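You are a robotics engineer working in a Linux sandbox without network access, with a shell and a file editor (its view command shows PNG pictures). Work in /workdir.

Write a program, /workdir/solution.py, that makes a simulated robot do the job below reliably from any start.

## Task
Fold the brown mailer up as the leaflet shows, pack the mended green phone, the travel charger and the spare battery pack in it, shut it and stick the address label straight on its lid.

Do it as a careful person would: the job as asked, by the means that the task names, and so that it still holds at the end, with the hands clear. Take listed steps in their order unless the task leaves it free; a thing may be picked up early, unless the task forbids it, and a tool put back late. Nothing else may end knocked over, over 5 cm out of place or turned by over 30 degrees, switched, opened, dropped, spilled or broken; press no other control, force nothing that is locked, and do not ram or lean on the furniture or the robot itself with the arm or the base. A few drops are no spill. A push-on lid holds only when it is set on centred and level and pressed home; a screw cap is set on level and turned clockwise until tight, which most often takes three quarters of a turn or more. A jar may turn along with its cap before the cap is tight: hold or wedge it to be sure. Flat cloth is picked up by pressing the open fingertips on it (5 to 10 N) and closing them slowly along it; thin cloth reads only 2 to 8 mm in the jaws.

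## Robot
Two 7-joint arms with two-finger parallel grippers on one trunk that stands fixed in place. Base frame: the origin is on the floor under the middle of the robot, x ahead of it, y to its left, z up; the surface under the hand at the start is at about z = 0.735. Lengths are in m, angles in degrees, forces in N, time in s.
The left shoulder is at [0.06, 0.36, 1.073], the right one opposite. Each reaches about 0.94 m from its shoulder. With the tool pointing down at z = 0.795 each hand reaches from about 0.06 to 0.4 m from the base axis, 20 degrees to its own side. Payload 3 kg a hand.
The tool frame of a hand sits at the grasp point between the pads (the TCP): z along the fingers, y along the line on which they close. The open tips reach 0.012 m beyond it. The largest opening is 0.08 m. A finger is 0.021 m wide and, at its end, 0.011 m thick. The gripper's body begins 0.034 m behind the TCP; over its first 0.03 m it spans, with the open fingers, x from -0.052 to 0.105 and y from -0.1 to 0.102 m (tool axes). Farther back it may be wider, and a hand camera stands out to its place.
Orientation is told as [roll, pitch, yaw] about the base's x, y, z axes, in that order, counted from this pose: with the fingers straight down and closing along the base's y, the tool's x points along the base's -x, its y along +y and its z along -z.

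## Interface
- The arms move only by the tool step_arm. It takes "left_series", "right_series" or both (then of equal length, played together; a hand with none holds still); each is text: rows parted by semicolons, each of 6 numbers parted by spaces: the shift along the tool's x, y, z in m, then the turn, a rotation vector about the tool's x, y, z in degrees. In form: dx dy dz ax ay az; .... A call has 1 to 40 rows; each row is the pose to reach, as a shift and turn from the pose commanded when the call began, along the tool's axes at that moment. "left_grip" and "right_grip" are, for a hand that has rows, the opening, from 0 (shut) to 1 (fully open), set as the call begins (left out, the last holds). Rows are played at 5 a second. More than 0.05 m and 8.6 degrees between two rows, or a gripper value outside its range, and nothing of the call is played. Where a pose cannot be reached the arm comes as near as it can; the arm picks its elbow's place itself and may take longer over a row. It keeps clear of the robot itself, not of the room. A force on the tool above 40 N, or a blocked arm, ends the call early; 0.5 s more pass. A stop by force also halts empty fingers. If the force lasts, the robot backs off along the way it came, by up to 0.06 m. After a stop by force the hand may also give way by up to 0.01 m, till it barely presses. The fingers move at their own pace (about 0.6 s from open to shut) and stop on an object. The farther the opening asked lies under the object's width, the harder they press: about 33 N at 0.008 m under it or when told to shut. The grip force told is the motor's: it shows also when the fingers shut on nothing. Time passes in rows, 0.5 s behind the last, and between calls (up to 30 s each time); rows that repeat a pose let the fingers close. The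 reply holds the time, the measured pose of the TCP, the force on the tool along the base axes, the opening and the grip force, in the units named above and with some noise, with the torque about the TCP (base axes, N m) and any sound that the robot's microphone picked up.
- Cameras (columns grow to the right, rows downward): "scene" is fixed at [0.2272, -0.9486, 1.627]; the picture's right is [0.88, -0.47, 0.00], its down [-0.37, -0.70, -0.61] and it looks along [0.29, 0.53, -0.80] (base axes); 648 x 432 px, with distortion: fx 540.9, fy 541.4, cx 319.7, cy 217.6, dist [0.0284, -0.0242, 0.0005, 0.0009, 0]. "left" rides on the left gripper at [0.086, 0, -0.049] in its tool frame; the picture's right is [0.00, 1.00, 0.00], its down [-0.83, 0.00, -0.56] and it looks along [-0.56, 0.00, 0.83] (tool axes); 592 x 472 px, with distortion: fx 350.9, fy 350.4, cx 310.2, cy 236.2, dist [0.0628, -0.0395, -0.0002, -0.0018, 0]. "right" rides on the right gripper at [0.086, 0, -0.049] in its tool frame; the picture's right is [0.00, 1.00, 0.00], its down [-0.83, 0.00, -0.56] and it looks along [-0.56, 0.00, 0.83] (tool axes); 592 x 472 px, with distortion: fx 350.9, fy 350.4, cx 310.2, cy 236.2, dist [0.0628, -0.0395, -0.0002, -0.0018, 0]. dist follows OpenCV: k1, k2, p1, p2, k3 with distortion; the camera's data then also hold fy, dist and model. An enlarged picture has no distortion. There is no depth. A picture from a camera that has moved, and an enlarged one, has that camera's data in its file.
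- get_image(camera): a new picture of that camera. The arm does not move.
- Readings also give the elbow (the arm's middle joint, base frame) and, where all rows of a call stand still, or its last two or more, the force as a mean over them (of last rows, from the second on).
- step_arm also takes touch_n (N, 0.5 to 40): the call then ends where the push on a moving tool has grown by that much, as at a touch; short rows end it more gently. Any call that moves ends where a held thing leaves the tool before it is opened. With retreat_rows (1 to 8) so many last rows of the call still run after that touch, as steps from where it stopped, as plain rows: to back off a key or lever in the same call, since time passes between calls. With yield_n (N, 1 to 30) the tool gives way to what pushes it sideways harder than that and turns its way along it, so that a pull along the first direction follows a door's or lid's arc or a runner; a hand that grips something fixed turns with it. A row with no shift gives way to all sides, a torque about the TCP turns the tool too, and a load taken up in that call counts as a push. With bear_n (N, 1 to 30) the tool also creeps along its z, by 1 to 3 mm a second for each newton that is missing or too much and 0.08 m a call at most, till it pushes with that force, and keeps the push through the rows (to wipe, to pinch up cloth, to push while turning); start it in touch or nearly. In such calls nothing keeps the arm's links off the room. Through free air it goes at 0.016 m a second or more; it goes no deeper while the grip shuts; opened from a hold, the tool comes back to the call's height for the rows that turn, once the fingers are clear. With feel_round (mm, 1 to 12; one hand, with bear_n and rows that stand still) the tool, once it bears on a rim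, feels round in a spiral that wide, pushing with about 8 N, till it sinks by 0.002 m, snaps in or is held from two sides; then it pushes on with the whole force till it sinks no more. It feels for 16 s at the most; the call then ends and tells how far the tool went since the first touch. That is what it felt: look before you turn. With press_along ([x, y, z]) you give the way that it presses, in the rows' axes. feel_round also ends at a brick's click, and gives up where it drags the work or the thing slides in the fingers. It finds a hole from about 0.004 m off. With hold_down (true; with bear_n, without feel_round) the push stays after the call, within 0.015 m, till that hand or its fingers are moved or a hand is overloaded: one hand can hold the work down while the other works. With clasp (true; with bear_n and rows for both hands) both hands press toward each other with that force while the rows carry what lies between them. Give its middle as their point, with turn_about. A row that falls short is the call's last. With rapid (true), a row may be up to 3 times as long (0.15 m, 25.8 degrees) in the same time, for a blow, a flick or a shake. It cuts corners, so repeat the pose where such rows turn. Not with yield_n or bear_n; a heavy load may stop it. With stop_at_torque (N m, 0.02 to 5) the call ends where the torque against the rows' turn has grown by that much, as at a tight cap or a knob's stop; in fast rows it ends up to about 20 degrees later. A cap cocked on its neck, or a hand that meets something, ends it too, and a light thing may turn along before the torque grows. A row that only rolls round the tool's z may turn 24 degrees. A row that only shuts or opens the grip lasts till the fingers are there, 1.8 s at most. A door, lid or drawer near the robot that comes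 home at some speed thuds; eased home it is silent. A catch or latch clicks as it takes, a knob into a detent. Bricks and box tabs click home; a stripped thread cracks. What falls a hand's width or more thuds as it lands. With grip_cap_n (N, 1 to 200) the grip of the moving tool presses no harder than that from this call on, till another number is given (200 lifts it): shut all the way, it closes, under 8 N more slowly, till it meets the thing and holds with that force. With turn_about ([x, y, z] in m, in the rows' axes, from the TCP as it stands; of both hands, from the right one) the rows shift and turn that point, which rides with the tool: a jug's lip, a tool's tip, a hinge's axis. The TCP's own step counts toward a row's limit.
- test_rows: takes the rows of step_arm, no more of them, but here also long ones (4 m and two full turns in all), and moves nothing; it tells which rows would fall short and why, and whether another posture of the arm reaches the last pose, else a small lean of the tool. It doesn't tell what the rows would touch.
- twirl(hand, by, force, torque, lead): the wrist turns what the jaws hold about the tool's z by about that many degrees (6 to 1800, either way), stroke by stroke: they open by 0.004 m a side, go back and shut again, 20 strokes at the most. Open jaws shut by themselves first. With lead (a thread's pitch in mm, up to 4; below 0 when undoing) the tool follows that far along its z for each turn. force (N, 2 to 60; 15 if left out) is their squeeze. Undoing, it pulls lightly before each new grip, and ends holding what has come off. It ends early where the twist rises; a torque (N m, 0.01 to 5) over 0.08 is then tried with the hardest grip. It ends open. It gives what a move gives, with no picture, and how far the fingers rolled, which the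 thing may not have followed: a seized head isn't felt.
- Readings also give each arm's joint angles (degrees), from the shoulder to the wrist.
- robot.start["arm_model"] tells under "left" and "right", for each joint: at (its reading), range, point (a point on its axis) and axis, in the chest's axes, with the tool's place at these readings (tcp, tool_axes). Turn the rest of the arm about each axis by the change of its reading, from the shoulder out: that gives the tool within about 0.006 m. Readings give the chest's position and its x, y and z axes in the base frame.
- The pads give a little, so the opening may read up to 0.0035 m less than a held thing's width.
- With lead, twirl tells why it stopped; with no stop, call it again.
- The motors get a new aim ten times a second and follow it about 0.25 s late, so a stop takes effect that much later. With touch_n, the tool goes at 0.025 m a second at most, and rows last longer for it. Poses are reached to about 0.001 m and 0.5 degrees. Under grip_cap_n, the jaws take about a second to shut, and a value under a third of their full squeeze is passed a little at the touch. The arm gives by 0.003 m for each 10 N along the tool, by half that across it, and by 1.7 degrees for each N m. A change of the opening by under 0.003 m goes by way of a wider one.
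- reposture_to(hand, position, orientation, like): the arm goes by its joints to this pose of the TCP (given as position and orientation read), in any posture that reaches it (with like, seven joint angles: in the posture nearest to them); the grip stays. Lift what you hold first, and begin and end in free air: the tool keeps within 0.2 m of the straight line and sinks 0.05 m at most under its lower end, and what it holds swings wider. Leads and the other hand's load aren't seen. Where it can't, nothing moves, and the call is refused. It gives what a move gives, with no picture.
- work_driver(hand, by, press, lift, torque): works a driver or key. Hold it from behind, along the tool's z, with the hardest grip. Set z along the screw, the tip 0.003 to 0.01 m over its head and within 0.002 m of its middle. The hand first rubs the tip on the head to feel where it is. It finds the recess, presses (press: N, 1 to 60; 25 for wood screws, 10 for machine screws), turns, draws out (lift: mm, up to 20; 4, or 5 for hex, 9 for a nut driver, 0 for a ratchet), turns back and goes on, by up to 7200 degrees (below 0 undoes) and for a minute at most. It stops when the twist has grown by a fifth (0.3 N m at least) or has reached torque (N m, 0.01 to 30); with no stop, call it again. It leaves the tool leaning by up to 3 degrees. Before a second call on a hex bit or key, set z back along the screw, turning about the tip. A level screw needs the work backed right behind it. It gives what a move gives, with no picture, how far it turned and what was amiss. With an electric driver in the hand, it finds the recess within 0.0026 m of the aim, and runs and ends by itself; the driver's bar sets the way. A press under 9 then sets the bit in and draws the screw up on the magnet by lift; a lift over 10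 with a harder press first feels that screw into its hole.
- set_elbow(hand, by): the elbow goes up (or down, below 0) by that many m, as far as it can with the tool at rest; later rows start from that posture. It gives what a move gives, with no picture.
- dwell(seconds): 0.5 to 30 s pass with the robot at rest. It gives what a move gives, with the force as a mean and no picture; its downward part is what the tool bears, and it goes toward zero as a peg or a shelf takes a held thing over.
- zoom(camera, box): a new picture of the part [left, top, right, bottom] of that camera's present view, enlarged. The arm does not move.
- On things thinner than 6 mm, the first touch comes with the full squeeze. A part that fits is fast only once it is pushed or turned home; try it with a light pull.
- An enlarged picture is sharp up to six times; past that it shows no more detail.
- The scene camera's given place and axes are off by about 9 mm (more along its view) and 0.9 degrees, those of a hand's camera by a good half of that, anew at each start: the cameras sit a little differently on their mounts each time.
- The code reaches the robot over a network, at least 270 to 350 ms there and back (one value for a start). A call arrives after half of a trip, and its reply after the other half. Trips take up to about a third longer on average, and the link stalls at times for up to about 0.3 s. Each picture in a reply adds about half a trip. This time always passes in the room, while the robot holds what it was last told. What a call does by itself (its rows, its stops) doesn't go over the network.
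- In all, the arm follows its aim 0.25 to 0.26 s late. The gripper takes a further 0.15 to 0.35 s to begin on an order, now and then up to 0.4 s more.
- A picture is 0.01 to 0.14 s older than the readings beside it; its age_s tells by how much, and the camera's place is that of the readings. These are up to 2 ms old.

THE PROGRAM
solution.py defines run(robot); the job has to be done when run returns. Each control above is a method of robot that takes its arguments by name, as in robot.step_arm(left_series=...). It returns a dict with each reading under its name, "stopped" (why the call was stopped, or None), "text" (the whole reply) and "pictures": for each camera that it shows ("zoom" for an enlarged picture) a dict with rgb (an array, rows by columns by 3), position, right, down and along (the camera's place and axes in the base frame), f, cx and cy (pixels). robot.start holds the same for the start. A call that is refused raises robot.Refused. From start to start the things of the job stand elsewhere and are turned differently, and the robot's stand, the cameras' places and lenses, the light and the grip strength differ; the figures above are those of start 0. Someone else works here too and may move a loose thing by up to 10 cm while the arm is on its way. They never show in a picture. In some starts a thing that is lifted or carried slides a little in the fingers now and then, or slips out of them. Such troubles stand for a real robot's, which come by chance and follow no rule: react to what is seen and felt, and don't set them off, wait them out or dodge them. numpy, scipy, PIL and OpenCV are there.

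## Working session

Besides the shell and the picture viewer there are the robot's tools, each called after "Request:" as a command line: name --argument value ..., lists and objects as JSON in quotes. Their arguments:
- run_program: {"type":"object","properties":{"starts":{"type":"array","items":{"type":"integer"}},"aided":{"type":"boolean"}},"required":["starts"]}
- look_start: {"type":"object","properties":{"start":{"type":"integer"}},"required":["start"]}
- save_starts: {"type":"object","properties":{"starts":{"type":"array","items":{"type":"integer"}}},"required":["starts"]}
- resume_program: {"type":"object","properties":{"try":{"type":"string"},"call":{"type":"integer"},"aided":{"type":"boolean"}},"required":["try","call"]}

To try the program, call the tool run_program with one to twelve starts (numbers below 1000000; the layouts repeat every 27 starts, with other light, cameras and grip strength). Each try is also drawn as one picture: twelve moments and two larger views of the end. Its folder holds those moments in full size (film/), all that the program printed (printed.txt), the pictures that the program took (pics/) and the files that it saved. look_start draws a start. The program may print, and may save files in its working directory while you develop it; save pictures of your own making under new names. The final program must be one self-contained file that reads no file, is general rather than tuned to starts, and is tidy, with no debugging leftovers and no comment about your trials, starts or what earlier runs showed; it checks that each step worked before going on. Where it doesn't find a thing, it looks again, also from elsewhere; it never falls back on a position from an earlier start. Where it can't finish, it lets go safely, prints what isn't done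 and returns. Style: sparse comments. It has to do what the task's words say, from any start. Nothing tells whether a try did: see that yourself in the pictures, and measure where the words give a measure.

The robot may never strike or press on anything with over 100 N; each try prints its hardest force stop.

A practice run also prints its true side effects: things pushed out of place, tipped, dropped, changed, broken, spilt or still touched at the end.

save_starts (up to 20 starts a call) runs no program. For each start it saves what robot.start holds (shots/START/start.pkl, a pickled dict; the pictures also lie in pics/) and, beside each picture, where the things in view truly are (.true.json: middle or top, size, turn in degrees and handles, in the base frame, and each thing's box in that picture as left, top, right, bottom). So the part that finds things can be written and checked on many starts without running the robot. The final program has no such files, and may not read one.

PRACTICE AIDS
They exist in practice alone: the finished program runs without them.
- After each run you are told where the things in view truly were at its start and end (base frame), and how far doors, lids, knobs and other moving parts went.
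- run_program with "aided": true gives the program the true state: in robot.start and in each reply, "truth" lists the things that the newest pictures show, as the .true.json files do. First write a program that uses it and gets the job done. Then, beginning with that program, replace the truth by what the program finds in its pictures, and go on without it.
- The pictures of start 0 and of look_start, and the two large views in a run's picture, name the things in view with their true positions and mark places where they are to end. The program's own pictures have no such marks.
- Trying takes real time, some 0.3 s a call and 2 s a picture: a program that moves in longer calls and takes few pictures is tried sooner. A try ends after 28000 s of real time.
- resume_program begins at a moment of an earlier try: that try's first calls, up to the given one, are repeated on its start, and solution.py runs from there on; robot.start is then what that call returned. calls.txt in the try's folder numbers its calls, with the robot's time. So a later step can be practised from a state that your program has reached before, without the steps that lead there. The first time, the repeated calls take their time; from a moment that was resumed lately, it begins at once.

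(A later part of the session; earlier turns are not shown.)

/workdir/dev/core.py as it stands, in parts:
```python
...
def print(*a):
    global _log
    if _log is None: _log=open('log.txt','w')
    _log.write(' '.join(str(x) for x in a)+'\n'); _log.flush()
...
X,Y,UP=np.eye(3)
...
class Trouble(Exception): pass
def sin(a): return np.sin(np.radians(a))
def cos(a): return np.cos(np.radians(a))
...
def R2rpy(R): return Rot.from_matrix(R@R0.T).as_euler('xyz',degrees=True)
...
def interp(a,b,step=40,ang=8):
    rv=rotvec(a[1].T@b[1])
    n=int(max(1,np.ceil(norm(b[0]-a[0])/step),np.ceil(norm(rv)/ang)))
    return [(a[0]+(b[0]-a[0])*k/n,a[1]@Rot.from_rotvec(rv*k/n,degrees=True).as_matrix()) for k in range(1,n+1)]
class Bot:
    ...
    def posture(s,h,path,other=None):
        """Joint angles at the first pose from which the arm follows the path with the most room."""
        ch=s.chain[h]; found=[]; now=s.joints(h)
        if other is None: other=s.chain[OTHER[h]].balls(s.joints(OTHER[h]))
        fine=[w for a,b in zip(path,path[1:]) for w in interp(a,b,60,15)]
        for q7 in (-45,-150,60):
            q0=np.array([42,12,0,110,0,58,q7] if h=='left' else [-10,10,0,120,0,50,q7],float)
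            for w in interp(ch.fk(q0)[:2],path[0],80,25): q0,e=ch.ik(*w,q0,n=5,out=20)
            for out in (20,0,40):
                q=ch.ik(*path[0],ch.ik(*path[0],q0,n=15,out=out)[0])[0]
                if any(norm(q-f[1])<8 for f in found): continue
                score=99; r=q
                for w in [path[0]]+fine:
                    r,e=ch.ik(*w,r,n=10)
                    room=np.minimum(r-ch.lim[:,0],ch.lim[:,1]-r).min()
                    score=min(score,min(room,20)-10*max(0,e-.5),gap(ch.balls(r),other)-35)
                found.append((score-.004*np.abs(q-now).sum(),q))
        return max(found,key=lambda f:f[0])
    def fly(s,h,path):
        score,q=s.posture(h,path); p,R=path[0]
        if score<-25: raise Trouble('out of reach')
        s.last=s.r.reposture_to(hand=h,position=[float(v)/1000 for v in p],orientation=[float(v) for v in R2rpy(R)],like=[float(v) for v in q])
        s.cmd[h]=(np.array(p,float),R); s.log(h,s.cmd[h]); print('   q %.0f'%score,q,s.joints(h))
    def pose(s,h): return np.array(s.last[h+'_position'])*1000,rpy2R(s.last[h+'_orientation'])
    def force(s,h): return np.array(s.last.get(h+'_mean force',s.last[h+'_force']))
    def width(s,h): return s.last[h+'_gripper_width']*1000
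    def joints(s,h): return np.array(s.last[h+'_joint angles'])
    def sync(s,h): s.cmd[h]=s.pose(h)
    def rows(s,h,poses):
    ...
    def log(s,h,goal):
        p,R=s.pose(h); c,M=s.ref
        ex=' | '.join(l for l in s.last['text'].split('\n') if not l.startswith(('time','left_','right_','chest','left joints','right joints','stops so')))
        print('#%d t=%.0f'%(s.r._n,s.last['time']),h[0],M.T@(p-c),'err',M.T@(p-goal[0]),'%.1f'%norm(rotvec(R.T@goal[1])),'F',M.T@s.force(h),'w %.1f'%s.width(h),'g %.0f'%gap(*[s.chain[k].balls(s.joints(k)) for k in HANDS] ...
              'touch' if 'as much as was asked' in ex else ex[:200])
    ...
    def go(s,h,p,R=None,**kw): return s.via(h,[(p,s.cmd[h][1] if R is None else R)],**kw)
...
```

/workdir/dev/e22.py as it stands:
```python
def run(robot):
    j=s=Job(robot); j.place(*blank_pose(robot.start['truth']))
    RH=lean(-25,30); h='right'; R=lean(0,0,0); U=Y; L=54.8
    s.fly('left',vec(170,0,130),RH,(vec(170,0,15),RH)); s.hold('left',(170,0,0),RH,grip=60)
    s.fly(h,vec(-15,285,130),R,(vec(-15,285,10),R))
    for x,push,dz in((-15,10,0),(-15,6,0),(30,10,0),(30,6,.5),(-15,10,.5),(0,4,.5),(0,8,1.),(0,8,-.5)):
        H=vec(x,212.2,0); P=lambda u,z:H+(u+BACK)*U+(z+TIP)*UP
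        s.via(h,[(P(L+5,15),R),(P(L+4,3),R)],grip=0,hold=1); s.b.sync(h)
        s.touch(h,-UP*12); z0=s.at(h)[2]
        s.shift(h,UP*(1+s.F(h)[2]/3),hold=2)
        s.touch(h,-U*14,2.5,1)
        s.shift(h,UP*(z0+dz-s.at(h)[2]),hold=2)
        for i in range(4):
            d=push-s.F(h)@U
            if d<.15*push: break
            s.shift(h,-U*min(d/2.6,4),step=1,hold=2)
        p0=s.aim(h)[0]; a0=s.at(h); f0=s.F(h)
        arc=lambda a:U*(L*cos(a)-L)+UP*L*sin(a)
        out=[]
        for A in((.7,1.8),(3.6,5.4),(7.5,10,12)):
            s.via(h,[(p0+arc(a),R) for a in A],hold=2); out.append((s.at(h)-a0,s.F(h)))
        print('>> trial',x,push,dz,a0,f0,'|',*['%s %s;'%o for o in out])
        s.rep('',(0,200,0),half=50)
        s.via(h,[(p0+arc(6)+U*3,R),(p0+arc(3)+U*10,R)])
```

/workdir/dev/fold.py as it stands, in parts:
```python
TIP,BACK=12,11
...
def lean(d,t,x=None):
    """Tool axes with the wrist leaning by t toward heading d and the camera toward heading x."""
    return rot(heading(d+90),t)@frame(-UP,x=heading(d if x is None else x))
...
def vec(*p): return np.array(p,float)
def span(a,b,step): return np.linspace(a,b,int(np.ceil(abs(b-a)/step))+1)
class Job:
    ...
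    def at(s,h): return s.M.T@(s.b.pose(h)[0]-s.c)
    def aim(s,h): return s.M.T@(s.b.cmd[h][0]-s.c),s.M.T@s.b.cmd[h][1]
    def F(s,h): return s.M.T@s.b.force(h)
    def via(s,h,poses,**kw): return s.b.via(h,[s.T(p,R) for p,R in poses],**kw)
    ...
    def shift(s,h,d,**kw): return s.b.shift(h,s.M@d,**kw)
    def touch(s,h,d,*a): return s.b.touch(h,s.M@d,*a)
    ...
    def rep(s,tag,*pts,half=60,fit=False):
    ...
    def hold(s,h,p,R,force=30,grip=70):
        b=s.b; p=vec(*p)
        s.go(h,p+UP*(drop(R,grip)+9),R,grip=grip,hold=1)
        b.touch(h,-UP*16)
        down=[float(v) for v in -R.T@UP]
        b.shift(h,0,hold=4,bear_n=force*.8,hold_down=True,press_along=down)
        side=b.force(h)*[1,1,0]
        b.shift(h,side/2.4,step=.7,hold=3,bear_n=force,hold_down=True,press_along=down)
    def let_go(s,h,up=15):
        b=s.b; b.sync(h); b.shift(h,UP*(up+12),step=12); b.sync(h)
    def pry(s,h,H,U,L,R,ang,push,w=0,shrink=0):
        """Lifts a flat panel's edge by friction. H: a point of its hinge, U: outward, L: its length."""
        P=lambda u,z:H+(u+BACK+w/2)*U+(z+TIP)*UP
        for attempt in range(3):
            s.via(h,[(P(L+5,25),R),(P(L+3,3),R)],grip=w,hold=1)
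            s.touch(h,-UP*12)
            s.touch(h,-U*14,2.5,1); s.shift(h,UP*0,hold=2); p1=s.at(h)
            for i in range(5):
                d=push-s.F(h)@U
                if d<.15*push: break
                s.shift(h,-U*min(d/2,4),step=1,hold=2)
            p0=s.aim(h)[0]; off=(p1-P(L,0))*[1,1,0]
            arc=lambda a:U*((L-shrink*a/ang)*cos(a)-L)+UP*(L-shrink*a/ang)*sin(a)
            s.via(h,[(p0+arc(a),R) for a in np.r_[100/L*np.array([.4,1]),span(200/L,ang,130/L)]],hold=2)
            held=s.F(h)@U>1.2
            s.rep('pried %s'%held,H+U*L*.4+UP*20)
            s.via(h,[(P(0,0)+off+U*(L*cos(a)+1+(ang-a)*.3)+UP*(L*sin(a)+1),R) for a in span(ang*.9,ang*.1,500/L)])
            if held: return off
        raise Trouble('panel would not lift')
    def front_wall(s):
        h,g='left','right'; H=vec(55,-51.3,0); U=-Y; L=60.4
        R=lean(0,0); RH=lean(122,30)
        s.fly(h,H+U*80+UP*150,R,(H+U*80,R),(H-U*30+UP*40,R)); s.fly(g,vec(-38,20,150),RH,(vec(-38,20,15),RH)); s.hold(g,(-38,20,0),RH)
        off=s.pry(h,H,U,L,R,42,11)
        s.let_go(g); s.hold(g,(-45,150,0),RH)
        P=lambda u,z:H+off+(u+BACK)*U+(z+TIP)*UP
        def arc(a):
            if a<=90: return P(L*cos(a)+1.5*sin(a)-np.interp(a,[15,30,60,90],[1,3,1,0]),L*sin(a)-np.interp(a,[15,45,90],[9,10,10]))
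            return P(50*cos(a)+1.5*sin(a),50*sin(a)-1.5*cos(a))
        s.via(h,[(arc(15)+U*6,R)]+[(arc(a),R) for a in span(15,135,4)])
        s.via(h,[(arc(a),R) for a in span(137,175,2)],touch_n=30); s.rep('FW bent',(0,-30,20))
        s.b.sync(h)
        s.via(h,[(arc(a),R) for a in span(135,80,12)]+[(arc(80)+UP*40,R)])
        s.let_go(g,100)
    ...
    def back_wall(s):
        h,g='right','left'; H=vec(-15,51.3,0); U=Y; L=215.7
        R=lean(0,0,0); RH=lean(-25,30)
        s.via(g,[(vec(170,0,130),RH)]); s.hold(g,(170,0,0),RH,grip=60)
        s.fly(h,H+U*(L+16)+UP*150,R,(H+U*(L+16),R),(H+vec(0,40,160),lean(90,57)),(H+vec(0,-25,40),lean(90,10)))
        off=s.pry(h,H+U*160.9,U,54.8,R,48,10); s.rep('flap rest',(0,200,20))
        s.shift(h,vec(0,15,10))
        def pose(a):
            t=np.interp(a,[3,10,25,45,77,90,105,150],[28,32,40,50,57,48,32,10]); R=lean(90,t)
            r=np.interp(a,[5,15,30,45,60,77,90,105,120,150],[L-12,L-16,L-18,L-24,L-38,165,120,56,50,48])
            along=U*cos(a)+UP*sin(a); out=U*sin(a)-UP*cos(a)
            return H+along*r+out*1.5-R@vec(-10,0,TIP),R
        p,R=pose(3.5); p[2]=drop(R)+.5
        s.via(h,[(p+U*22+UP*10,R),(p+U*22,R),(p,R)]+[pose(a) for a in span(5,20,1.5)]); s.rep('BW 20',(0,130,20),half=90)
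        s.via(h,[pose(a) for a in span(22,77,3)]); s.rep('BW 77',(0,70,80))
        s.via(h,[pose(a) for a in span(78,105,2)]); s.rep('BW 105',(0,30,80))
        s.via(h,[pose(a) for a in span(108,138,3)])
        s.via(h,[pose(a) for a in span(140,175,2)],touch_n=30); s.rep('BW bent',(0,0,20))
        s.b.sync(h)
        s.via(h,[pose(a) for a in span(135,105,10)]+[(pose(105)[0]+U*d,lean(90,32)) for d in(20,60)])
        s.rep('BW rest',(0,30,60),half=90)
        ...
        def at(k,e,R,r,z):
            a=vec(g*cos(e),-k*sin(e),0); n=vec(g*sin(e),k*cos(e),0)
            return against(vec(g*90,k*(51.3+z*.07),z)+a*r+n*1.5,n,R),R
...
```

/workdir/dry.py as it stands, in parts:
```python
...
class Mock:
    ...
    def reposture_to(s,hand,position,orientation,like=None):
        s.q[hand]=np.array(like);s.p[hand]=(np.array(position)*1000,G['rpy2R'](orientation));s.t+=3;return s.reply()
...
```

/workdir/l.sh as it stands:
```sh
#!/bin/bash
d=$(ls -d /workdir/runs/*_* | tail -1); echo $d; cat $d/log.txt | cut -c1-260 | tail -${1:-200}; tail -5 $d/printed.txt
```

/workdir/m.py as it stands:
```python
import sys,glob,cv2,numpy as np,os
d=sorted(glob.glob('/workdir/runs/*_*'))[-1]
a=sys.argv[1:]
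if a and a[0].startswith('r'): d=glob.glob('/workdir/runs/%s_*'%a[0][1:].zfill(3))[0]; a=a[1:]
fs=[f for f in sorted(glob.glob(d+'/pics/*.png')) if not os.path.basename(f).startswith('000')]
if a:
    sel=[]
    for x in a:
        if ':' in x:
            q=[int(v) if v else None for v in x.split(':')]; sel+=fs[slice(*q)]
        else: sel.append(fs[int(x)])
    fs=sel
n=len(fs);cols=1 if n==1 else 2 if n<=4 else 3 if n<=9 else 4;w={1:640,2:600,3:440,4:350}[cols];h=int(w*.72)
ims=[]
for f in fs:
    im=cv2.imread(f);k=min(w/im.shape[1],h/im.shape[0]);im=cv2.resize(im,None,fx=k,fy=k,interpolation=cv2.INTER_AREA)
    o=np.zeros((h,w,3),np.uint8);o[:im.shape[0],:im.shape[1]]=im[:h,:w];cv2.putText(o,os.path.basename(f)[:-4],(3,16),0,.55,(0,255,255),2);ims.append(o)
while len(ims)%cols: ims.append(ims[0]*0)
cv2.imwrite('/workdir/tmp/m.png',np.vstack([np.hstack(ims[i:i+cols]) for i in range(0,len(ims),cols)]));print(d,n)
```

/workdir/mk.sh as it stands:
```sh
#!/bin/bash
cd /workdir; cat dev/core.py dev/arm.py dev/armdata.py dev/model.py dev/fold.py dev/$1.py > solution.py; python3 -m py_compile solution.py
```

Request:
run_program --starts '[7]' --aided true

```text
start 7: the program crashed; ended at 12 s after 6 calls; force stops 0; side effects: pk box right side is still touched; pk box right roll is still touched; pk box right inner is still touched; picture: runs/053_start7/film.png
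truly, at the start (base frame, m): brown mailer middle [0.547, -0.282, 0.738], turned 132.0 degrees; mended green phone middle [0.558, -0.632, 0.743], turned 1.0 degrees; brown mailer inside top [0.544, -0.285, 0.74], turned 132.0 degrees; travel charger middle [0.399, -0.657, 0.745], turned 134.0 degrees; spare battery pack middle [0.644, -0.739, 0.743], turned 92.0 degrees; address label middle [0.466, 0.021, 0.81], turned -95.0 degrees; brown mailer right front ear middle [0.533, -0.145, 0.738], turned to -0.0 degrees (shut 90.0, open 0.0); label feeder middle [0.509, 0.017, 0.772], turned -95.0 degrees; brown mailer front wall middle [0.608, -0.228, 0.738], turned to 0.0 degrees (shut 90.0, open 0.0); brown mailer left lid wing middle [0.495, -0.468, 0.738], turned to 0.0 degrees (shut 90.0, open 0.0); brown mailer right outer wall middle [0.465, -0.189, 0.738], turned to -0.0 degrees (shut 90.0, open 0.0); brown mailer tuck flap middle [0.368, -0.441, 0.738], turned to -0.0 degrees (shut 90.0, open 0.0); brown mailer right wall top middle [0.442, -0.164, 0.738], turned to -0.0 degrees (shut 90.0, open 0.0); brown mailer lid middle [0.425, -0.39, 0.738], turned to -0.0 degrees (shut 90.0, open 0.0); brown mailer right inner wall middle [0.421, -0.139, 0.738], turned to -0.0 degrees (shut 90.0, open 0.0); brown mailer left back ear middle [0.561, -0.42, 0.738], turned to 0.0 degrees (shut 90.0, open 0.0)
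truly, at the end (base frame, m): brown mailer middle [0.547, -0.282, 0.739], turned 132.0 degrees; mended green phone middle [0.558, -0.632, 0.743], turned 1.0 degrees; brown mailer inside top [0.544, -0.285, 0.74], turned 132.0 degrees; travel charger middle [0.399, -0.657, 0.745], turned 134.0 degrees; spare battery pack middle [0.644, -0.739, 0.743], turned 92.0 degrees; brown mailer right wall top middle [0.442, -0.164, 0.738], turned to -0.1 degrees (shut 90.0, open 0.0); brown mailer right inner wall middle [0.421, -0.139, 0.738], turned to 0.2 degrees (shut 90.0, open 0.0); brown mailer right outer wall middle [0.465, -0.189, 0.738], turned to -0.0 degrees (shut 90.0, open 0.0); brown mailer right front ear middle [0.533, -0.145, 0.739], turned to -0.0 degrees (shut 90.0, open 0.0); brown mailer right back ear middle [0.412, -0.252, 0.739], turned to -0.0 degrees (shut 90.0, open 0.0); brown mailer right lid wing middle [0.356, -0.312, 0.739], turned to -0.0 degrees (shut 90.0, open 0.0); brown mailer front wall middle [0.608, -0.228, 0.739], turned to 0.0 degrees (shut 90.0, open 0.0); label feeder middle [0.509, 0.017, 0.772], turned -95.0 degrees; brown mailer back wall middle [0.486, -0.337, 0.739], turned to 0.0 degrees (shut 90.0, open 0.0); brown mailer lid middle [0.425, -0.39, 0.739], turned to 0.0 degrees (shut 90.0, open 0.0); brown mailer left lid wing middle [0.495, -0.468, 0.738], turned to 0.0 degrees (shut 90.0, open 0.0)
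truly, parts that move: brown mailer right front ear turns from 90 (shut) to 0 (open) degrees: -0 at the start, -0 to -0 on the way, -0 at the end; brown mailer front wall turns from 90 (shut) to 0 (open) degrees: 0 at the start, 0 to 0 on the way, 0 at the end; brown mailer left lid wing turns from 90 (shut) to 0 (open) degrees: 0 at the start, 0 to 0 on the way, 0 at the end; brown mailer right outer wall turns from 90 (shut) to 0 (open) degrees: -0 at the start, -0 to -0 on the way, -0 at the end; brown mailer tuck flap turns from 90 (shut) to 0 (open) degrees: -0 at the start, -0 to -0 on the way, -0 at the end; brown mailer right wall top turns from 90 (shut) to 0 (open) degrees: -0 at the start, -0.1 to -0 on the way, -0.1 at the end; brown mailer lid turns from 90 (shut) to 0 (open) degrees: -0 at the start, -0 to -0 on the way, 0 at the end; brown mailer right inner wall turns from 90 (shut) to 0 (open) degrees: -0 at the start, -0 to 0.2 on the way, 0.2 at the end
Traceback (most recent call last):
  File "solution.py", line 397, in run
    s.fly(h,vec(-15,285,130),R,(vec(-15,285,10),R))
    ~~~~~^^^^^^^^^^^^^^^^^^^^^^^^^^^^^^^^^^^^^^^^^^
  File "solution.py", line 267, in fly
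    def fly(s,h,p,R,*ahead): s.b.fly(h,[s.T(*w) for w in((p,R),)+ahead])
                             ~~~~~~~^^^^^^^^^^^^^^^^^^^^^^^^^^^^^^^^^^^^
  File "solution.py", line 61, in fly
    s.last=s.r.reposture_to(hand=h,position=[float(v)/1000 for v in p],orientation=[float(v) for v in R2rpy(R)],like=[float(v) for v in q])
           ~~~~~~~~~~~~~~~~^^^^^^^^^^^^^^^^^^^^^^^^^^^^^^^^^^^^^^^^^^^^^^^^^^^^^^^^^^^^^^^^^^^^^^^^^^^^^^^^^^^^^^^^^^^^^^^^^^^^^^^^^^^^^^^^
Refused: it found no way there; nothing moved
```

```bash
cd /workdir && ./l.sh | grep -E '>>|stopped' | cut -c1-250 ; python3 m.py
```

```text
Traceback (most recent call last):
  File "/workdir/m.py", line 19, in <module>
    cv2.imwrite('/workdir/tmp/m.png',np.vstack([np.hstack(ims[i:i+cols]) for i in range(0,len(ims),cols)]));print(d,n)
                                     ~~~~~~~~~^^^^^^^^^^^^^^^^^^^^^^^^^^^^^^^^^^^^^^^^^^^^^^^^^^^^^^^^^^^^
    return _nx.concatenate(arrs, 0, dtype=dtype, casting=casting)
           ~~~~~~~~~~~~~~~^^^^^^^^^^^^^^^^^^^^^^^^^^^^^^^^^^^^^^^
ValueError: need at least one array to concatenate
```

```bash
cd /workdir && python3 - <<'E'
s=open('dev/e22.py').read()
s=s.replace("RH=lean(-25,30)","RH=lean(-140,30)").replace("170,0","-170,0").replace("((-15,10,0),(-15,6,0),(30,10,0),(30,6,.5),(-15,10,.5),(0,4,.5),(0,8,1.),(0,8,-.5))","((15,10,0),(15,6,0),(-30,10,0),(-30,6,.5),(15,10,.5),(0,4,.5),(0,8,1.),(0,8,-.5))").replace("R=lean(0,0,0)","R=lean(0,0,0)")
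open('dev/e22.py','w').write(s)
s=open('dev/core.py').read()
s=s.replace("return max(found,key=lambda f:f[0])","return sorted(found,key=lambda f:-f[0])")
i=s.index("    def fly(s,h,path)"); j=s.index("    def pose(s,h)")
s=s[:i]+'''    def fly(s,h,path):
        p,R=path[0]; found=[f for f in s.posture(h,path) if f[0]>-25]
        if not found: raise Trouble('out of reach')
        for score,q in found[:3]:
            try: s.last=s.r.reposture_to(hand=h,position=[float(v)/1000 for v in p],orientation=[float(v) for v in R2rpy(R)],like=[float(v) for v in q])
            except s.r.Refused as e: print('   refused',q,e); continue
            s.cmd[h]=(np.array(p,float),R); s.log(h,s.cmd[h]); print('   q %.0f'%score,q,s.joints(h))
            return
        s.go(h,p,R)
'''+s[j:]
open('dev/core.py','w').write(s)
E
./mk.sh e22; python3 dry.py 8
```

```text
dry ok gap 149 79 calls 153 s
```

Request:
run_program --starts '[8]' --aided true

```text
start 8: the program ran to its end; ended at 178 s after 102 calls; force stops 0; side effects: pk label feed is still touched; pk box left side is still touched; pk box left inner is still touched; picture: runs/054_start8/film.png
truly, at the start (base frame, m): brown mailer middle [0.47, -0.364, 0.738], turned -102.0 degrees; mended green phone middle [0.41, -0.639, 0.743], turned 100.0 degrees; brown mailer inside top [0.474, -0.364, 0.74], turned -102.0 degrees; travel charger middle [0.517, -0.763, 0.745], turned -76.0 degrees; spare battery pack middle [0.721, -0.733, 0.743], turned 151.0 degrees; address label middle [0.539, -0.03, 0.81], turned -92.0 degrees; label feeder middle [0.582, -0.031, 0.772], turned -92.0 degrees; pressure plate middle [0.655, 0.12, 0.749], turned -90.0 degrees; brown mailer right wall top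 middle [0.437, -0.518, 0.738], turned to -0.0 degrees (shut 90.0, open 0.0); brown mailer right outer wall middle [0.444, -0.485, 0.738], turned to -0.0 degrees (shut 90.0, open 0.0); brown mailer right inner wall middle [0.43, -0.55, 0.738], turned to -0.0 degrees (shut 90.0, open 0.0); brown mailer right back ear middle [0.526, -0.49, 0.738], turned to 0.0 degrees (shut 90.0, open 0.0); thumb nut middle [0.515, 0.105, 0.744], turned 90.0 degrees; brown mailer right front ear middle [0.368, -0.457, 0.738], turned to -0.0 degrees (shut 90.0, open 0.0); brown mailer right lid wing middle [0.607, -0.499, 0.738], turned to 0.0 degrees (shut 90.0, open 0.0); brown mailer left inner wall middle [0.51, -0.177, 0.738], turned to -0.0 degrees (shut 90.0, open 0.0)
truly, at the end (base frame, m): brown mailer middle [0.467, -0.365, 0.739], turned -103.0 degrees; mended green phone middle [0.41, -0.639, 0.743], turned 100.0 degrees; brown mailer inside top [0.471, -0.366, 0.74], turned -103.0 degrees; travel charger middle [0.517, -0.763, 0.745], turned -76.0 degrees; spare battery pack middle [0.721, -0.733, 0.743], turned 151.0 degrees; address label middle [0.54, -0.028, 0.81], turned -93.0 degrees; brown mailer left wall top middle [0.503, -0.211, 0.738], turned to 0.7 degrees (shut 90.0, open 0.0); brown mailer left inner wall middle [0.51, -0.179, 0.738], turned to -0.6 degrees (shut 90.0, open 0.0); brown mailer left outer wall middle [0.495, -0.244, 0.738], turned to -0.1 degrees (shut 90.0, open 0.0); brown mailer tuck flap middle [0.7, -0.42, 0.74], turned to 0.2 degrees (shut 90.0, open 0.0); brown mailer left back ear middle [0.571, -0.274, 0.739], turned to 0.0 degrees (shut 90.0, open 0.0); brown mailer left front ear middle [0.414, -0.237, 0.739], turned to 0.0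 degrees (shut 90.0, open 0.0); brown mailer lid middle [0.625, -0.402, 0.739], turned to 0.6 degrees (shut 90.0, open 0.0); brown mailer left lid wing middle [0.649, -0.301, 0.739], turned to 0.0 degrees (shut 90.0, open 0.0); brown mailer right lid wing middle [0.601, -0.504, 0.739], turned to -0.0 degrees (shut 90.0, open 0.0); brown mailer front wall middle [0.387, -0.346, 0.739], turned to 0.0 degrees (shut 90.0, open 0.0)
truly, parts that move: brown mailer right wall top turns from 90 (shut) to 0 (open) degrees: -0 at the start, -0 to -0 on the way, -0 at the end; brown mailer right outer wall turns from 90 (shut) to 0 (open) degrees: -0 at the start, -0 to -0 on the way, -0 at the end; brown mailer right inner wall turns from 90 (shut) to 0 (open) degrees: -0 at the start, -0 to -0 on the way, -0 at the end; brown mailer right back ear turns from 90 (shut) to 0 (open) degrees: 0 at the start, 0 to 0 on the way, 0 at the end; brown mailer right front ear turns from 90 (shut) to 0 (open) degrees: -0 at the start, -0 to -0 on the way, -0 at the end; brown mailer right lid wing turns from 90 (shut) to 0 (open) degrees: 0 at the start, 0 to 0 on the way, -0 at the end; brown mailer left inner wall turns from 90 (shut) to 0 (open) degrees: -0 at the start, -1.1 to -0 on the way, -0.6 at the end; brown mailer left wall top turns from 90 (shut) to 0 (open) degrees: -0 at the start, -0 to 1.2 on the way, 0.7 at the end
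```

```bash
cd /workdir && ./l.sh | grep -E '>>|stopped|refused' | cut -c1-250
```

```text
>> trial 15 10 0 [ 16.6 276.2  11.4] [2.8 9.  0.9] | [ 1.2 -0.6  1.4] [ 3.9  7.4 -0.1]; [ 1.1 -0.4  4.6] [ 5.   6.6 -0.1]; [ 1.2 -0.8 10.8] [3.7 7.  0.3];
>>  L=2 LWT=1 ([0.469, -0.364, 0.739], -102.0, 0)
>> trial 15 6 0 [ 16.5 275.4  10.7] [ 1.8  5.6 -0.1] | [-0.1 -0.1  0.9] [ 2.3  4.6 -0.1]; [0.  0.  4.6] [ 1.9  4.1 -0. ]; [ 0.2 -0.5 10.8] [2.6 6.1 0.1];
>>  L=2 LIW=-1 LWT=1 ([0.468, -0.364, 0.739], -103.0, 0)
>> trial -30 10 0 [-30.3 253.2  15.9] [-0.2 -0.2  0.1] | [-0.2 -0.1  1.6] [ 0.1 -0.6 -0.1]; [-0.1  0.1  5.2] [ 0.2 -0.   0.3]; [-0.1 -0.9 11.2] [-0.4 -0.1 -0.2];
>>  LWT=1 ([0.469, -0.365, 0.739], -103.0, 0)
>> trial -30 6 0.5 [-30.5 258.8  15.1] [ 0.  -0.2 -0.1] | [0.2 0.6 1.9] [ 0.2 -0.3  0.2]; [0.4 0.6 5. ] [-0.3 -0.2  0.1]; [ 0.3 -0.3 11.2] [ 0.   0.2 -0.3];
>>   ([0.469, -0.365, 0.739], -103.0, 0)
>> trial 15 10 0.5 [ 15.5 274.8  12.7] [ 2.1  9.4 -0.1] | [ 0.2 -0.3  1.2] [2.1 9.  0.1]; [ 0.6 -0.5  5. ] [ 2.3  8.7 -0.2]; [ 0.9 -1.3 11.4] [2.1 8.6 0.4];
>>  BW=1 L=2 ([0.468, -0.365, 0.739], -103.0, 0)
>> trial 0 4 0.5 [ -0.2 274.7  11.6] [ 0.2  3.7 -0.3] | [ 0.1 -0.1  1.3] [ 0.1  4.8 -0.3]; [ 0.2 -0.1  5.2] [ 0.2  4.4 -0.1]; [ 0.3 -0.5 11.6] [0.4 6.3 0.1];
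>>  BW=2 L=2 ([0.467, -0.365, 0.739], -103.0, 0)
>> trial 0 8 1.0 [ -0.3 274.4  11.6] [ 0.3  7.1 -0.2] | [-0.   0.1  1.8] [ 0.3  4.7 -0.3]; [ 0.2 -0.3  6. ] [ 0.2  6.9 -0.1]; [ 0.6 -0.7 11.3] [ 1.8  6.5 -0.2];
>>  BW=2 L=2 ([0.467, -0.365, 0.739], -103.0, 0)
>> trial 0 8 -0.5 [ -0.1 274.   10.7] [ 0.2  7.5 -0.2] | [ 0.3 -0.3  2. ] [0.2 7.7 0.1]; [ 0.4 -0.3  5.5] [ 1.9  7.2 -0.1]; [ 0.6 -0.7 11.8] [1.8 6.8 0.2];
>>  BW=2 L=2 ([0.467, -0.365, 0.739], -103.0, 0)
```

```bash
cd /workdir && python3 - <<'E'
s=open('dev/fold.py').read()
i=s.index("    def pry(s"); j=s.index("    def front_wall")
s=s[:i]+'''    def level(s,h,z,tol=.35):
        for i in range(3):
            d=z-s.at(h)[2]
            if abs(d)<tol: break
            s.shift(h,UP*d,hold=2,step=2)
    def pry(s,h,H,U,L,R,ang,push,shrink=0):
        """Lifts a flat panel's edge by friction. H: a point of its hinge, U: outward, L: its length."""
        P=lambda u,z:H+(u+BACK)*U+(z+TIP)*UP
        for attempt in range(3):
            s.via(h,[(P(L+7,25),R),(P(L+6,4),R)],grip=0,hold=2)
            s.level(h,TIP-.3)
            for i in range(2):
                s.touch(h,-U*((s.at(h)-P(L-6,0))@U),2.5,1)
                if (s.at(h)-P(L,0))@U<3.5: break
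            s.level(h,TIP-.8)
            for i in range(5):
                d=push-s.F(h)@U
                if d<.15*push: break
                s.shift(h,-U*min(d/2.6,3),step=1,hold=2)
            p0=s.aim(h)[0]; off=U*((s.at(h)-P(L,0))@U+.5)
            arc=lambda a:U*((L-shrink*a/ang)*cos(a)-L)+UP*(L-shrink*a/ang)*sin(a)
            s.via(h,[(p0+arc(a),R) for a in 57/L*np.array([.6,1.5,2.7,4,5.5])],hold=1)
            s.via(h,[(p0+arc(a),R) for a in span(420/L,ang,130/L)],hold=2)
            held=s.F(h)@U>1
            s.rep('pried %s'%held,H+U*L*.4+UP*20)
            s.via(h,[(P(0,0)+off+U*(L*cos(a)+1+(ang-a)*.3)+UP*(L*sin(a)+1),R) for a in span(ang*.9,ang*.1,500/L)])
            if held: return off
        raise Trouble('panel would not lift')
'''+s[j:]
s=s.replace("off=s.pry(h,H+U*160.9,U,54.8,R,48,10); s.rep('flap rest',(0,200,20))","off=s.pry(h,H,U,L,R,42,5,shrink=1.5); s.rep('lid rest',(0,110,20),half=80)")
open('dev/fold.py','w').write(s)
E
./mk.sh e21; python3 dry.py 7
```

```text
dry ok gap 55 99 calls 270 s
```

Request:
run_program --starts '[7]' --aided true

```text
start 7: the program crashed; ended at 203 s after 79 calls; force stops 0; side effects: pk box right roll is still touched; pk box right inner is still touched; picture: runs/055_start7/film.png
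truly, at the start (base frame, m): brown mailer middle [0.547, -0.282, 0.738], turned 132.0 degrees; mended green phone middle [0.558, -0.632, 0.743], turned 1.0 degrees; brown mailer inside top [0.544, -0.285, 0.74], turned 132.0 degrees; travel charger middle [0.399, -0.657, 0.745], turned 134.0 degrees; spare battery pack middle [0.644, -0.739, 0.743], turned 92.0 degrees; address label middle [0.466, 0.021, 0.81], turned -95.0 degrees; brown mailer right front ear middle [0.533, -0.145, 0.738], turned to -0.0 degrees (shut 90.0, open 0.0); label feeder middle [0.509, 0.017, 0.772], turned -95.0 degrees; brown mailer front wall middle [0.608, -0.228, 0.738], turned to 0.0 degrees (shut 90.0, open 0.0); brown mailer left lid wing middle [0.495, -0.468, 0.738], turned to 0.0 degrees (shut 90.0, open 0.0); brown mailer right outer wall middle [0.465, -0.189, 0.738], turned to -0.0 degrees (shut 90.0, open 0.0); brown mailer tuck flap middle [0.368, -0.441, 0.738], turned to -0.0 degrees (shut 90.0, open 0.0); brown mailer right wall top middle [0.442, -0.164, 0.738], turned to -0.0 degrees (shut 90.0, open 0.0); brown mailer lid middle [0.425, -0.39, 0.738], turned to -0.0 degrees (shut 90.0, open 0.0); brown mailer right inner wall middle [0.421, -0.139, 0.738], turned to -0.0 degrees (shut 90.0, open 0.0); brown mailer left back ear middle [0.561, -0.42, 0.738], turned to 0.0 degrees (shut 90.0, open 0.0)
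truly, at the end (base frame, m): brown mailer middle [0.549, -0.238, 0.739], turned 160.0 degrees; mended green phone middle [0.558, -0.632, 0.743], turned 1.0 degrees; brown mailer inside top [0.548, -0.242, 0.74], turned 160.0 degrees; travel charger middle [0.399, -0.657, 0.745], turned 134.0 degrees; spare battery pack middle [0.644, -0.739, 0.743], turned 92.0 degrees; address label middle [0.466, 0.021, 0.81], turned -95.0 degrees; brown mailer right wall top middle [0.401, -0.184, 0.738], turned to -0.4 degrees (shut 90.0, open 0.0); brown mailer right inner wall middle [0.37, -0.173, 0.738], turned to 0.7 degrees (shut 90.0, open 0.0); brown mailer right outer wall middle [0.433, -0.196, 0.739], turned to -0.3 degrees (shut 90.0, open 0.0); brown mailer tuck flap middle [0.468, -0.462, 0.756], turned to 0.6 degrees (shut 90.0, open 0.0); brown mailer right front ear middle [0.463, -0.145, 0.767], turned to -6.9 degrees (shut 90.0, open 0.0); brown mailer right back ear middle [0.416, -0.275, 0.741], turned to 0.3 degrees (shut 90.0, open 0.0); brown mailer lid middle [0.494, -0.39, 0.748], turned to 2.1 degrees (shut 90.0, open 0.0); brown mailer left lid wing middle [0.592, -0.426, 0.748], turned to 0.4 degrees (shut 90.0, open 0.0); brown mailer right lid wing middle [0.396, -0.355, 0.748], turned to 0.4 degrees (shut 90.0, open 0.0); brown mailer front wall middle [0.568, -0.186, 0.769], turned to 82.0 degrees (shut 90.0, open 0.0)
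truly, parts that move: brown mailer right front ear turns from 90 (shut) to 0 (open) degrees: -0 at the start, -20.5 to -0 on the way, -6.9 at the end; brown mailer front wall turns from 90 (shut) to 0 (open) degrees: 0 at the start, 0 to 145.3 on the way, 82 at the end; brown mailer left lid wing turns from 90 (shut) to 0 (open) degrees: 0 at the start, 0 to 0.5 on the way, 0.4 at the end; brown mailer right outer wall turns from 90 (shut) to 0 (open) degrees: -0 at the start, -0.7 to 0.5 on the way, -0.3 at the end; brown mailer tuck flap turns from 90 (shut) to 0 (open) degrees: -0 at the start, -0 to 5 on the way, 0.6 at the end; brown mailer right wall top turns from 90 (shut) to 0 (open) degrees: -0 at the start, -0.7 to -0 on the way, -0.4 at the end; brown mailer lid turns from 90 (shut) to 0 (open) degrees: -0 at the start, -0 to 13.8 on the way, 2.1 at the end; brown mailer right inner wall turns from 90 (shut) to 0 (open) degrees: -0 at the start, -0 to 0.8 on the way, 0.7 at the end
Traceback (most recent call last):
  File "solution.py", line 411, in run
    j.back_wall()
    ~~~~~~~~~~~^^
  File "solution.py", line 351, in back_wall
    off=s.pry(h,H,U,L,R,42,5,shrink=1.5); s.rep('lid rest',(0,110,20),half=80)
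  File "solution.py", line 318, in pry
    raise Trouble('panel would not lift')
<run_path>.Trouble: panel would not lift
```

```bash
cd /workdir && ./l.sh | cut -c1-180 | awk '/^>>/ || /stopped|refus/ || NR>40' && python3 m.py
```

```text
>> pried True FW=44 ([0.547, -0.283, 0.738], 132.0, 0)
>> FW bent FW=145 RFE=-20 ([0.547, -0.283, 0.739], 132.0, 0)
>> FW rest FW=82 RFE=-7 ([0.547, -0.283, 0.739], 132.0, 0)
#39 t=85 l [ 31.9 -50.9  87.9] err [ 3.9  3.1 -4.1] 0.4 F [-0.6 -0.6 -1.1] w 39.9 g 235 
>> carried FW=82 LFE=-7 RFE=-7 ([0.549, -0.239, 0.739], 160.0, 0)
#41 t=88 l [174.6   1.7 129.6] err [ 4.6  1.7 -0.4] 0.1 F [-0.2  0.2  0.1] w 39.9 g 285 
#42 t=89 l [172.8  -0.2  24.7] err [ 2.8 -0.2  0.8] 0.1 F [ 0.4 -0.2  0. ] w 59.7 g 312 
#43 t=92 l [172.1   2.   17. ] err [2.1 2.  9.1] 0.1 F [ 1.1 -0.   0.6] w 59.7 g 312 touch
#44 t=94 l [171.5   2.9  16.7] err [ 1.5  2.9 -0.3] 0.4 F [ 3.3 -4.2 19.4] w 59.3 g 312 
#45 t=96 l [171.5   2.9  16.6] err [ 0.1  4.6 -0.1] 0.7 F [ 1.4 -2.3 30.1] w 59.3 g 312 
#46 t=100 r [-14.3 283.1 150.6] err [0.7 0.1 0.6] 0.1 F [-0.1 -1.  -0.9] w 70.0 g 249 
   q 13 [-108.7    0.1   88.4  150.5   -0.3   29.5    0.1] [-99.6   0.   79.3 150.4  -0.1  29.6   0.1]
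#47 t=102 r [-16.8 284.   19.2] err [-1.8 -0.   3.2] 0.2 F [-0.1  0.3 -0.5] w 0.0 g 221 
#48 t=105 r [-15.6 284.1  10.5] err [-0.6  0.1  2. ] 0.2 F [-0.5  0.7  4. ] w 0.0 g 218 
#49 t=106 r [-15.6 284.1  10.5] err [-0.6  0.1  0.8] 0.2 F [-1.2  0.4  1.8] w 0.0 g 219 
#50 t=108 r [-15.1 284.1  10.9] err [-0.1  0.1 -0. ] 0.2 F [ 0.2 -0.1 -0.2] w 0.0 g 218 
#51 t=110 r [-14.7 277.1  11.3] err [0.3 5.2 0.4] 0.2 F [-1.1  0.8  0.5] w 0.0 g 214 touch
#52 t=112 r [-14.9 276.9  10.5] err [ 0.1  1.4 -0.4] 0.1 F [-1.7  5.1 -0.1] w 0.0 g 214 
#53 t=114 r [-15.1 276.8  17. ] err [-0.1  1.5  0.6] 0.1 F [-2.7  3.7 -0.9] w 0.0 g 215 
#54 t=123 r [-14.7 254.4 103.5] err [0.3 0.3 0.9] 0.1 F [-0.6 -0.2  0. ] w 0.0 g 213 
#55 t=130 r [-14.1 219.1 155. ] err [0.9 0.2 0.8] 0.1 F [ 0.1 -0.2 -0.1] w 0.0 g 212 
>> pried False FW=82 RFE=-7 ([0.549, -0.239, 0.739], 160.0, 0)
#57 t=135 r [-13.1 289.5  29. ] err [1.9 0.3 0.2] 0.1 F [ 0.7  0.2 -1.1] w 0.0 g 224 
#58 t=136 r [-14.2 284.5  16.8] err [0.8 0.5 0.8] 0.1 F [-0.4 -0.1 -0.5] w 0.0 g 218 
#59 t=138 r [-14.5 284.4  11.7] err [0.5 0.4 0.8] 0.1 F [-0.2  0.2  0.1] w 0.0 g 218 
#60 t=140 r [-14.3 280.3  10.9] err [ 0.7  8.7 -0. ] 0.1 F [ 0.   0.4 -0.1] w 0.0 g 215 touch
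#61 t=142 r [-14.7 279.3  11.8] err [0.3 0.8 0.9] 0.1 F [-0.3  0.3  0.1] w 0.0 g 215 
#62 t=144 r [-15.3 276.8  11.5] err [-0.3  0.1  0.6] 0.1 F [-1.8  2.1 -0.1] w 0.0 g 214 
#63 t=146 r [-15.3 276.8  11. ] err [-0.3  1.3  0.1] 0.1 F [-1.6  2.6  0.1] w 0.0 g 213 
#64 t=147 r [-15.3 276.5  10.5] err [-0.3  1.9 -0.4] 0.2 F [-3.1  5.8 -0.2] w 0.0 g 213 
#65 t=149 r [-15.6 276.4  17.1] err [-0.6  1.9  0.7] 0.2 F [-1.3  5.2 -0.3] w 0.0 g 214 
#66 t=158 r [-14.5 254.7 102.7] err [0.5 1.5 0.1] 0.1 F [-1.8  4.6  0.5] w 0.0 g 213 
#67 t=165 r [-15.1 217.8 154.4] err [-0.1 -0.4  0.2] 0.1 F [-0.1 -0.1 -0.2] w 0.0 g 212 
>> pried False FW=82 RFE=-7 ([0.549, -0.238, 0.739], 160.0, 0)
#69 t=169 r [-14.1 286.6  28.3] err [ 0.9 -2.1 -0.5] 0.1 F [ 1.  -1.1  0.9] w 0.0 g 221 
#70 t=171 r [-15.9 284.1  16.1] err [-0.9  0.1  0.1] 0.1 F [-0.4  0.2 -0. ] w 0.0 g 219 
#71 t=173 r [-15.2 284.7  12.2] err [-0.2  0.7  0.6] 0.1 F [0.1 0.  0.1] w 0.0 g 218 
#72 t=174 r [-15.  284.5  11.5] err [0.  0.5 0.4] 0.1 F [ 0.4 -0.1 -0.1] w 0.0 g 218 
#73 t=177 r [-15.1 276.6  11.8] err [-0.1  5.1  0.7] 0.1 F [-0.  -0.4 -0.1] w 0.0 g 213 touch
#74 t=179 r [-14.9 276.7  11.1] err [0.1 0.1 0.6] 0.1 F [-0.2 -0.   0.3] w 0.0 g 213 
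#75 t=180 r [-15.1 276.2  10.7] err [-0.1  1.5  0.2] 0.1 F [-0.7  5.1  0.8] w 0.0 g 213 
#76 t=183 r [-15.1 275.7  16.8] err [-0.1  1.2  0.8] 0.1 F [-0.6  5.7  0. ] w 0.0 g 213 
#77 t=192 r [-14.6 252.6 103.1] err [ 0.4 -0.6  0.9] 0.0 F [-1.6  1.4 -0.1] w 0.0 g 211 
#78 t=198 r [-14.7 217.1 154. ] err [ 0.3 -1.1  0.2] 0.1 F [ 0.   0.  -0.2] w 0.0 g 211 
>> pried False FW=82 L=2 RFE=-7 ([0.549, -0.238, 0.739], 160.0, 0)
#80 t=203 r [-13.3 288.1  28.6] err [ 1.7 -0.3 -0.2] 0.1 F [ 1.4 -0.3  0.3] w 0.0 g 223 
  File "solution.py", line 351, in back_wall
    off=s.pry(h,H,U,L,R,42,5,shrink=1.5); s.rep('lid rest',(0,110,20),half=80)
  File "solution.py", line 318, in pry
    raise Trouble('panel would not lift')
<run_path>.Trouble: panel would not lift
/workdir/runs/055_start7 7
```

```bash
cd /workdir && python3 - <<'E'
s=open('dev/fold.py').read()
i=s.index("        R=lean(0,0,0); RH=lean(-25,30)"); j=s.index("        def pose(a):\n            t=np.interp(a,[3")
s=s[:i]+'''        R=lean(0,0,0); RH=lean(-58,30)
        s.via(g,[(vec(48,135,130),RH)]); s.hold(g,(48,135,0),RH)
        s.fly(h,vec(-42,285,150),R,(vec(-42,285,10),R),(H+vec(0,40,160),lean(90,57)),(H+vec(0,-25,40),lean(90,10)))
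        s.pry(h,vec(-42,212.2,0),U,54.8,R,52,11); s.rep('flap rest',(0,200,20))
        s.shift(h,vec(0,15,10))
        RH=lean(-25,30); s.let_go(g,30); s.go(g,vec(170,0,60),RH); s.hold(g,(170,0,0),RH,grip=60)
'''+s[j:]
s=s.replace("s.via(h,[(P(L+7,25),R),(P(L+6,4),R)],grip=0,hold=2)","s.via(h,[(P(L+7,25),R),(P(L+6,5),R),(P(L+6,2.5),R)],grip=0,hold=3)")
s=s.replace("s.shift(h,UP*d,hold=2,step=2)","s.shift(h,UP*d*.8,hold=2,step=2)")
s=s.replace("def level(s,h,z,tol=.35)","def level(s,h,z,tol=.5)")
open('dev/fold.py','w').write(s)
E
./mk.sh e21; python3 dry.py 7
```

```text
Traceback (most recent call last):
  File "/workdir/dry.py", line 48, in <module>
    m=Mock();G['run'](m);print('dry ok gap %.0f'%m.ming,m._n,'calls',round(m.t),'s')
             ~~~~~~~~^^^
  File "<string>", line 412, in run
  File "<string>", line 350, in back_wall
  File "<string>", line 271, in fly
  File "<string>", line 60, in fly
Trouble: out of reach
```

Request:
run_program --starts '[7]' --aided true

```text
start 7: the program crashed; ended at 96 s after 43 calls; force stops 0; side effects: pk box back is still touched; pk box lid is still touched; pk box right dust is still touched; picture: runs/056_start7/film.png
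truly, at the start (base frame, m): brown mailer middle [0.547, -0.282, 0.738], turned 132.0 degrees; mended green phone middle [0.558, -0.632, 0.743], turned 1.0 degrees; brown mailer inside top [0.544, -0.285, 0.74], turned 132.0 degrees; travel charger middle [0.399, -0.657, 0.745], turned 134.0 degrees; spare battery pack middle [0.644, -0.739, 0.743], turned 92.0 degrees; address label middle [0.466, 0.021, 0.81], turned -95.0 degrees; brown mailer right front ear middle [0.533, -0.145, 0.738], turned to -0.0 degrees (shut 90.0, open 0.0); label feeder middle [0.509, 0.017, 0.772], turned -95.0 degrees; brown mailer front wall middle [0.608, -0.228, 0.738], turned to 0.0 degrees (shut 90.0, open 0.0); brown mailer left lid wing middle [0.495, -0.468, 0.738], turned to 0.0 degrees (shut 90.0, open 0.0); brown mailer right outer wall middle [0.465, -0.189, 0.738], turned to -0.0 degrees (shut 90.0, open 0.0); brown mailer tuck flap middle [0.368, -0.441, 0.738], turned to -0.0 degrees (shut 90.0, open 0.0); brown mailer right wall top middle [0.442, -0.164, 0.738], turned to -0.0 degrees (shut 90.0, open 0.0); brown mailer lid middle [0.425, -0.39, 0.738], turned to -0.0 degrees (shut 90.0, open 0.0); brown mailer right inner wall middle [0.421, -0.139, 0.738], turned to -0.0 degrees (shut 90.0, open 0.0); brown mailer left back ear middle [0.561, -0.42, 0.738], turned to 0.0 degrees (shut 90.0, open 0.0)
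truly, at the end (base frame, m): brown mailer middle [0.55, -0.239, 0.739], turned 160.0 degrees; mended green phone middle [0.558, -0.632, 0.743], turned 1.0 degrees; brown mailer inside top [0.549, -0.243, 0.74], turned 160.0 degrees; travel charger middle [0.399, -0.657, 0.745], turned 134.0 degrees; spare battery pack middle [0.644, -0.739, 0.743], turned 92.0 degrees; brown mailer lid middle [0.495, -0.392, 0.738], turned to 0.1 degrees (shut 90.0, open 0.0); brown mailer right lid wing middle [0.397, -0.357, 0.739], turned to 0.3 degrees (shut 90.0, open 0.0); brown mailer back wall middle [0.522, -0.316, 0.738], turned to -0.0 degrees (shut 90.0, open 0.0); brown mailer right back ear middle [0.417, -0.277, 0.739], turned to 0.2 degrees (shut 90.0, open 0.0); brown mailer tuck flap middle [0.469, -0.464, 0.739], turned to 0.1 degrees (shut 90.0, open 0.0); brown mailer left lid wing middle [0.593, -0.427, 0.739], turned to 0.5 degrees (shut 90.0, open 0.0); brown mailer right outer wall middle [0.433, -0.197, 0.739], turned to 0.2 degrees (shut 90.0, open 0.0); brown mailer left back ear middle [0.629, -0.353, 0.739], turned to 0.2 degrees (shut 90.0, open 0.0); brown mailer right wall top middle [0.401, -0.185, 0.739], turned to 0.0 degrees (shut 90.0, open 0.0); brown mailer front wall middle [0.568, -0.187, 0.769], turned to 83.6 degrees (shut 90.0, open 0.0); brown mailer right inner wall middle [0.37, -0.174, 0.739], turned to -0.0 degrees (shut 90.0, open 0.0)
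truly, parts that move: brown mailer right front ear turns from 90 (shut) to 0 (open) degrees: -0 at the start, -25 to -0 on the way, -9.3 at the end; brown mailer front wall turns from 90 (shut) to 0 (open) degrees: 0 at the start, 0 to 146.7 on the way, 83.6 at the end; brown mailer left lid wing turns from 90 (shut) to 0 (open) degrees: 0 at the start, 0 to 0.5 on the way, 0.5 at the end; brown mailer right outer wall turns from 90 (shut) to 0 (open) degrees: -0 at the start, -0 to 0.2 on the way, 0.2 at the end; brown mailer tuck flap turns from 90 (shut) to 0 (open) degrees: -0 at the start, -0 to 0.1 on the way, 0.1 at the end; brown mailer right wall top turns from 90 (shut) to 0 (open) degrees: -0 at the start, -0 to -0 on the way, 0 at the end; brown mailer lid turns from 90 (shut) to 0 (open) degrees: -0 at the start, -0 to 0.1 on the way, 0.1 at the end; brown mailer right inner wall turns from 90 (shut) to 0 (open) degrees: -0 at the start, -0 to -0 on the way, -0 at the end
Traceback (most recent call last):
  File "solution.py", line 412, in run
    j.back_wall()
    ~~~~~~~~~~~^^
  File "solution.py", line 350, in back_wall
    s.fly(h,vec(-42,285,150),R,(vec(-42,285,10),R),(H+vec(0,40,160),lean(90,57)),(H+vec(0,-25,40),lean(90,10)))
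    ~~~~~^^^^^^^^^^^^^^^^^^^^^^^^^^^^^^^^^^^^^^^^^^^^^^^^^^^^^^^^^^^^^^^^^^^^^^^^^^^^^^^^^^^^^^^^^^^^^^^^^^^^^^
  File "solution.py", line 271, in fly
    def fly(s,h,p,R,*ahead): s.b.fly(h,[s.T(*w) for w in((p,R),)+ahead])
                             ~~~~~~~^^^^^^^^^^^^^^^^^^^^^^^^^^^^^^^^^^^^
  File "solution.py", line 60, in fly
    if not found: raise Trouble('out of reach')
                  ^^^^^^^^^^^^^^^^^^^^^^^^^^^^^
<run_path>.Trouble: out of reach
```

```bash
cd /workdir && ./l.sh | cut -c1-180 | awk '/^>>/ || /stopped|refus/ || NR>48' && python3 m.py
```

```text
>> pried True FW=43 ([0.547, -0.283, 0.738], 132.0, 0)
>> FW bent FW=147 RFE=-25 ([0.547, -0.283, 0.739], 132.0, 0)
>> FW rest FW=84 LFE=-9 RFE=-9 ([0.547, -0.283, 0.739], 132.0, 0)
>> carried FW=84 LFE=-9 RFE=-9 ([0.55, -0.239, 0.738], 160.0, 0)
    if not found: raise Trouble('out of reach')
                  ^^^^^^^^^^^^^^^^^^^^^^^^^^^^^
<run_path>.Trouble: out of reach
/workdir/runs/056_start7 4
```

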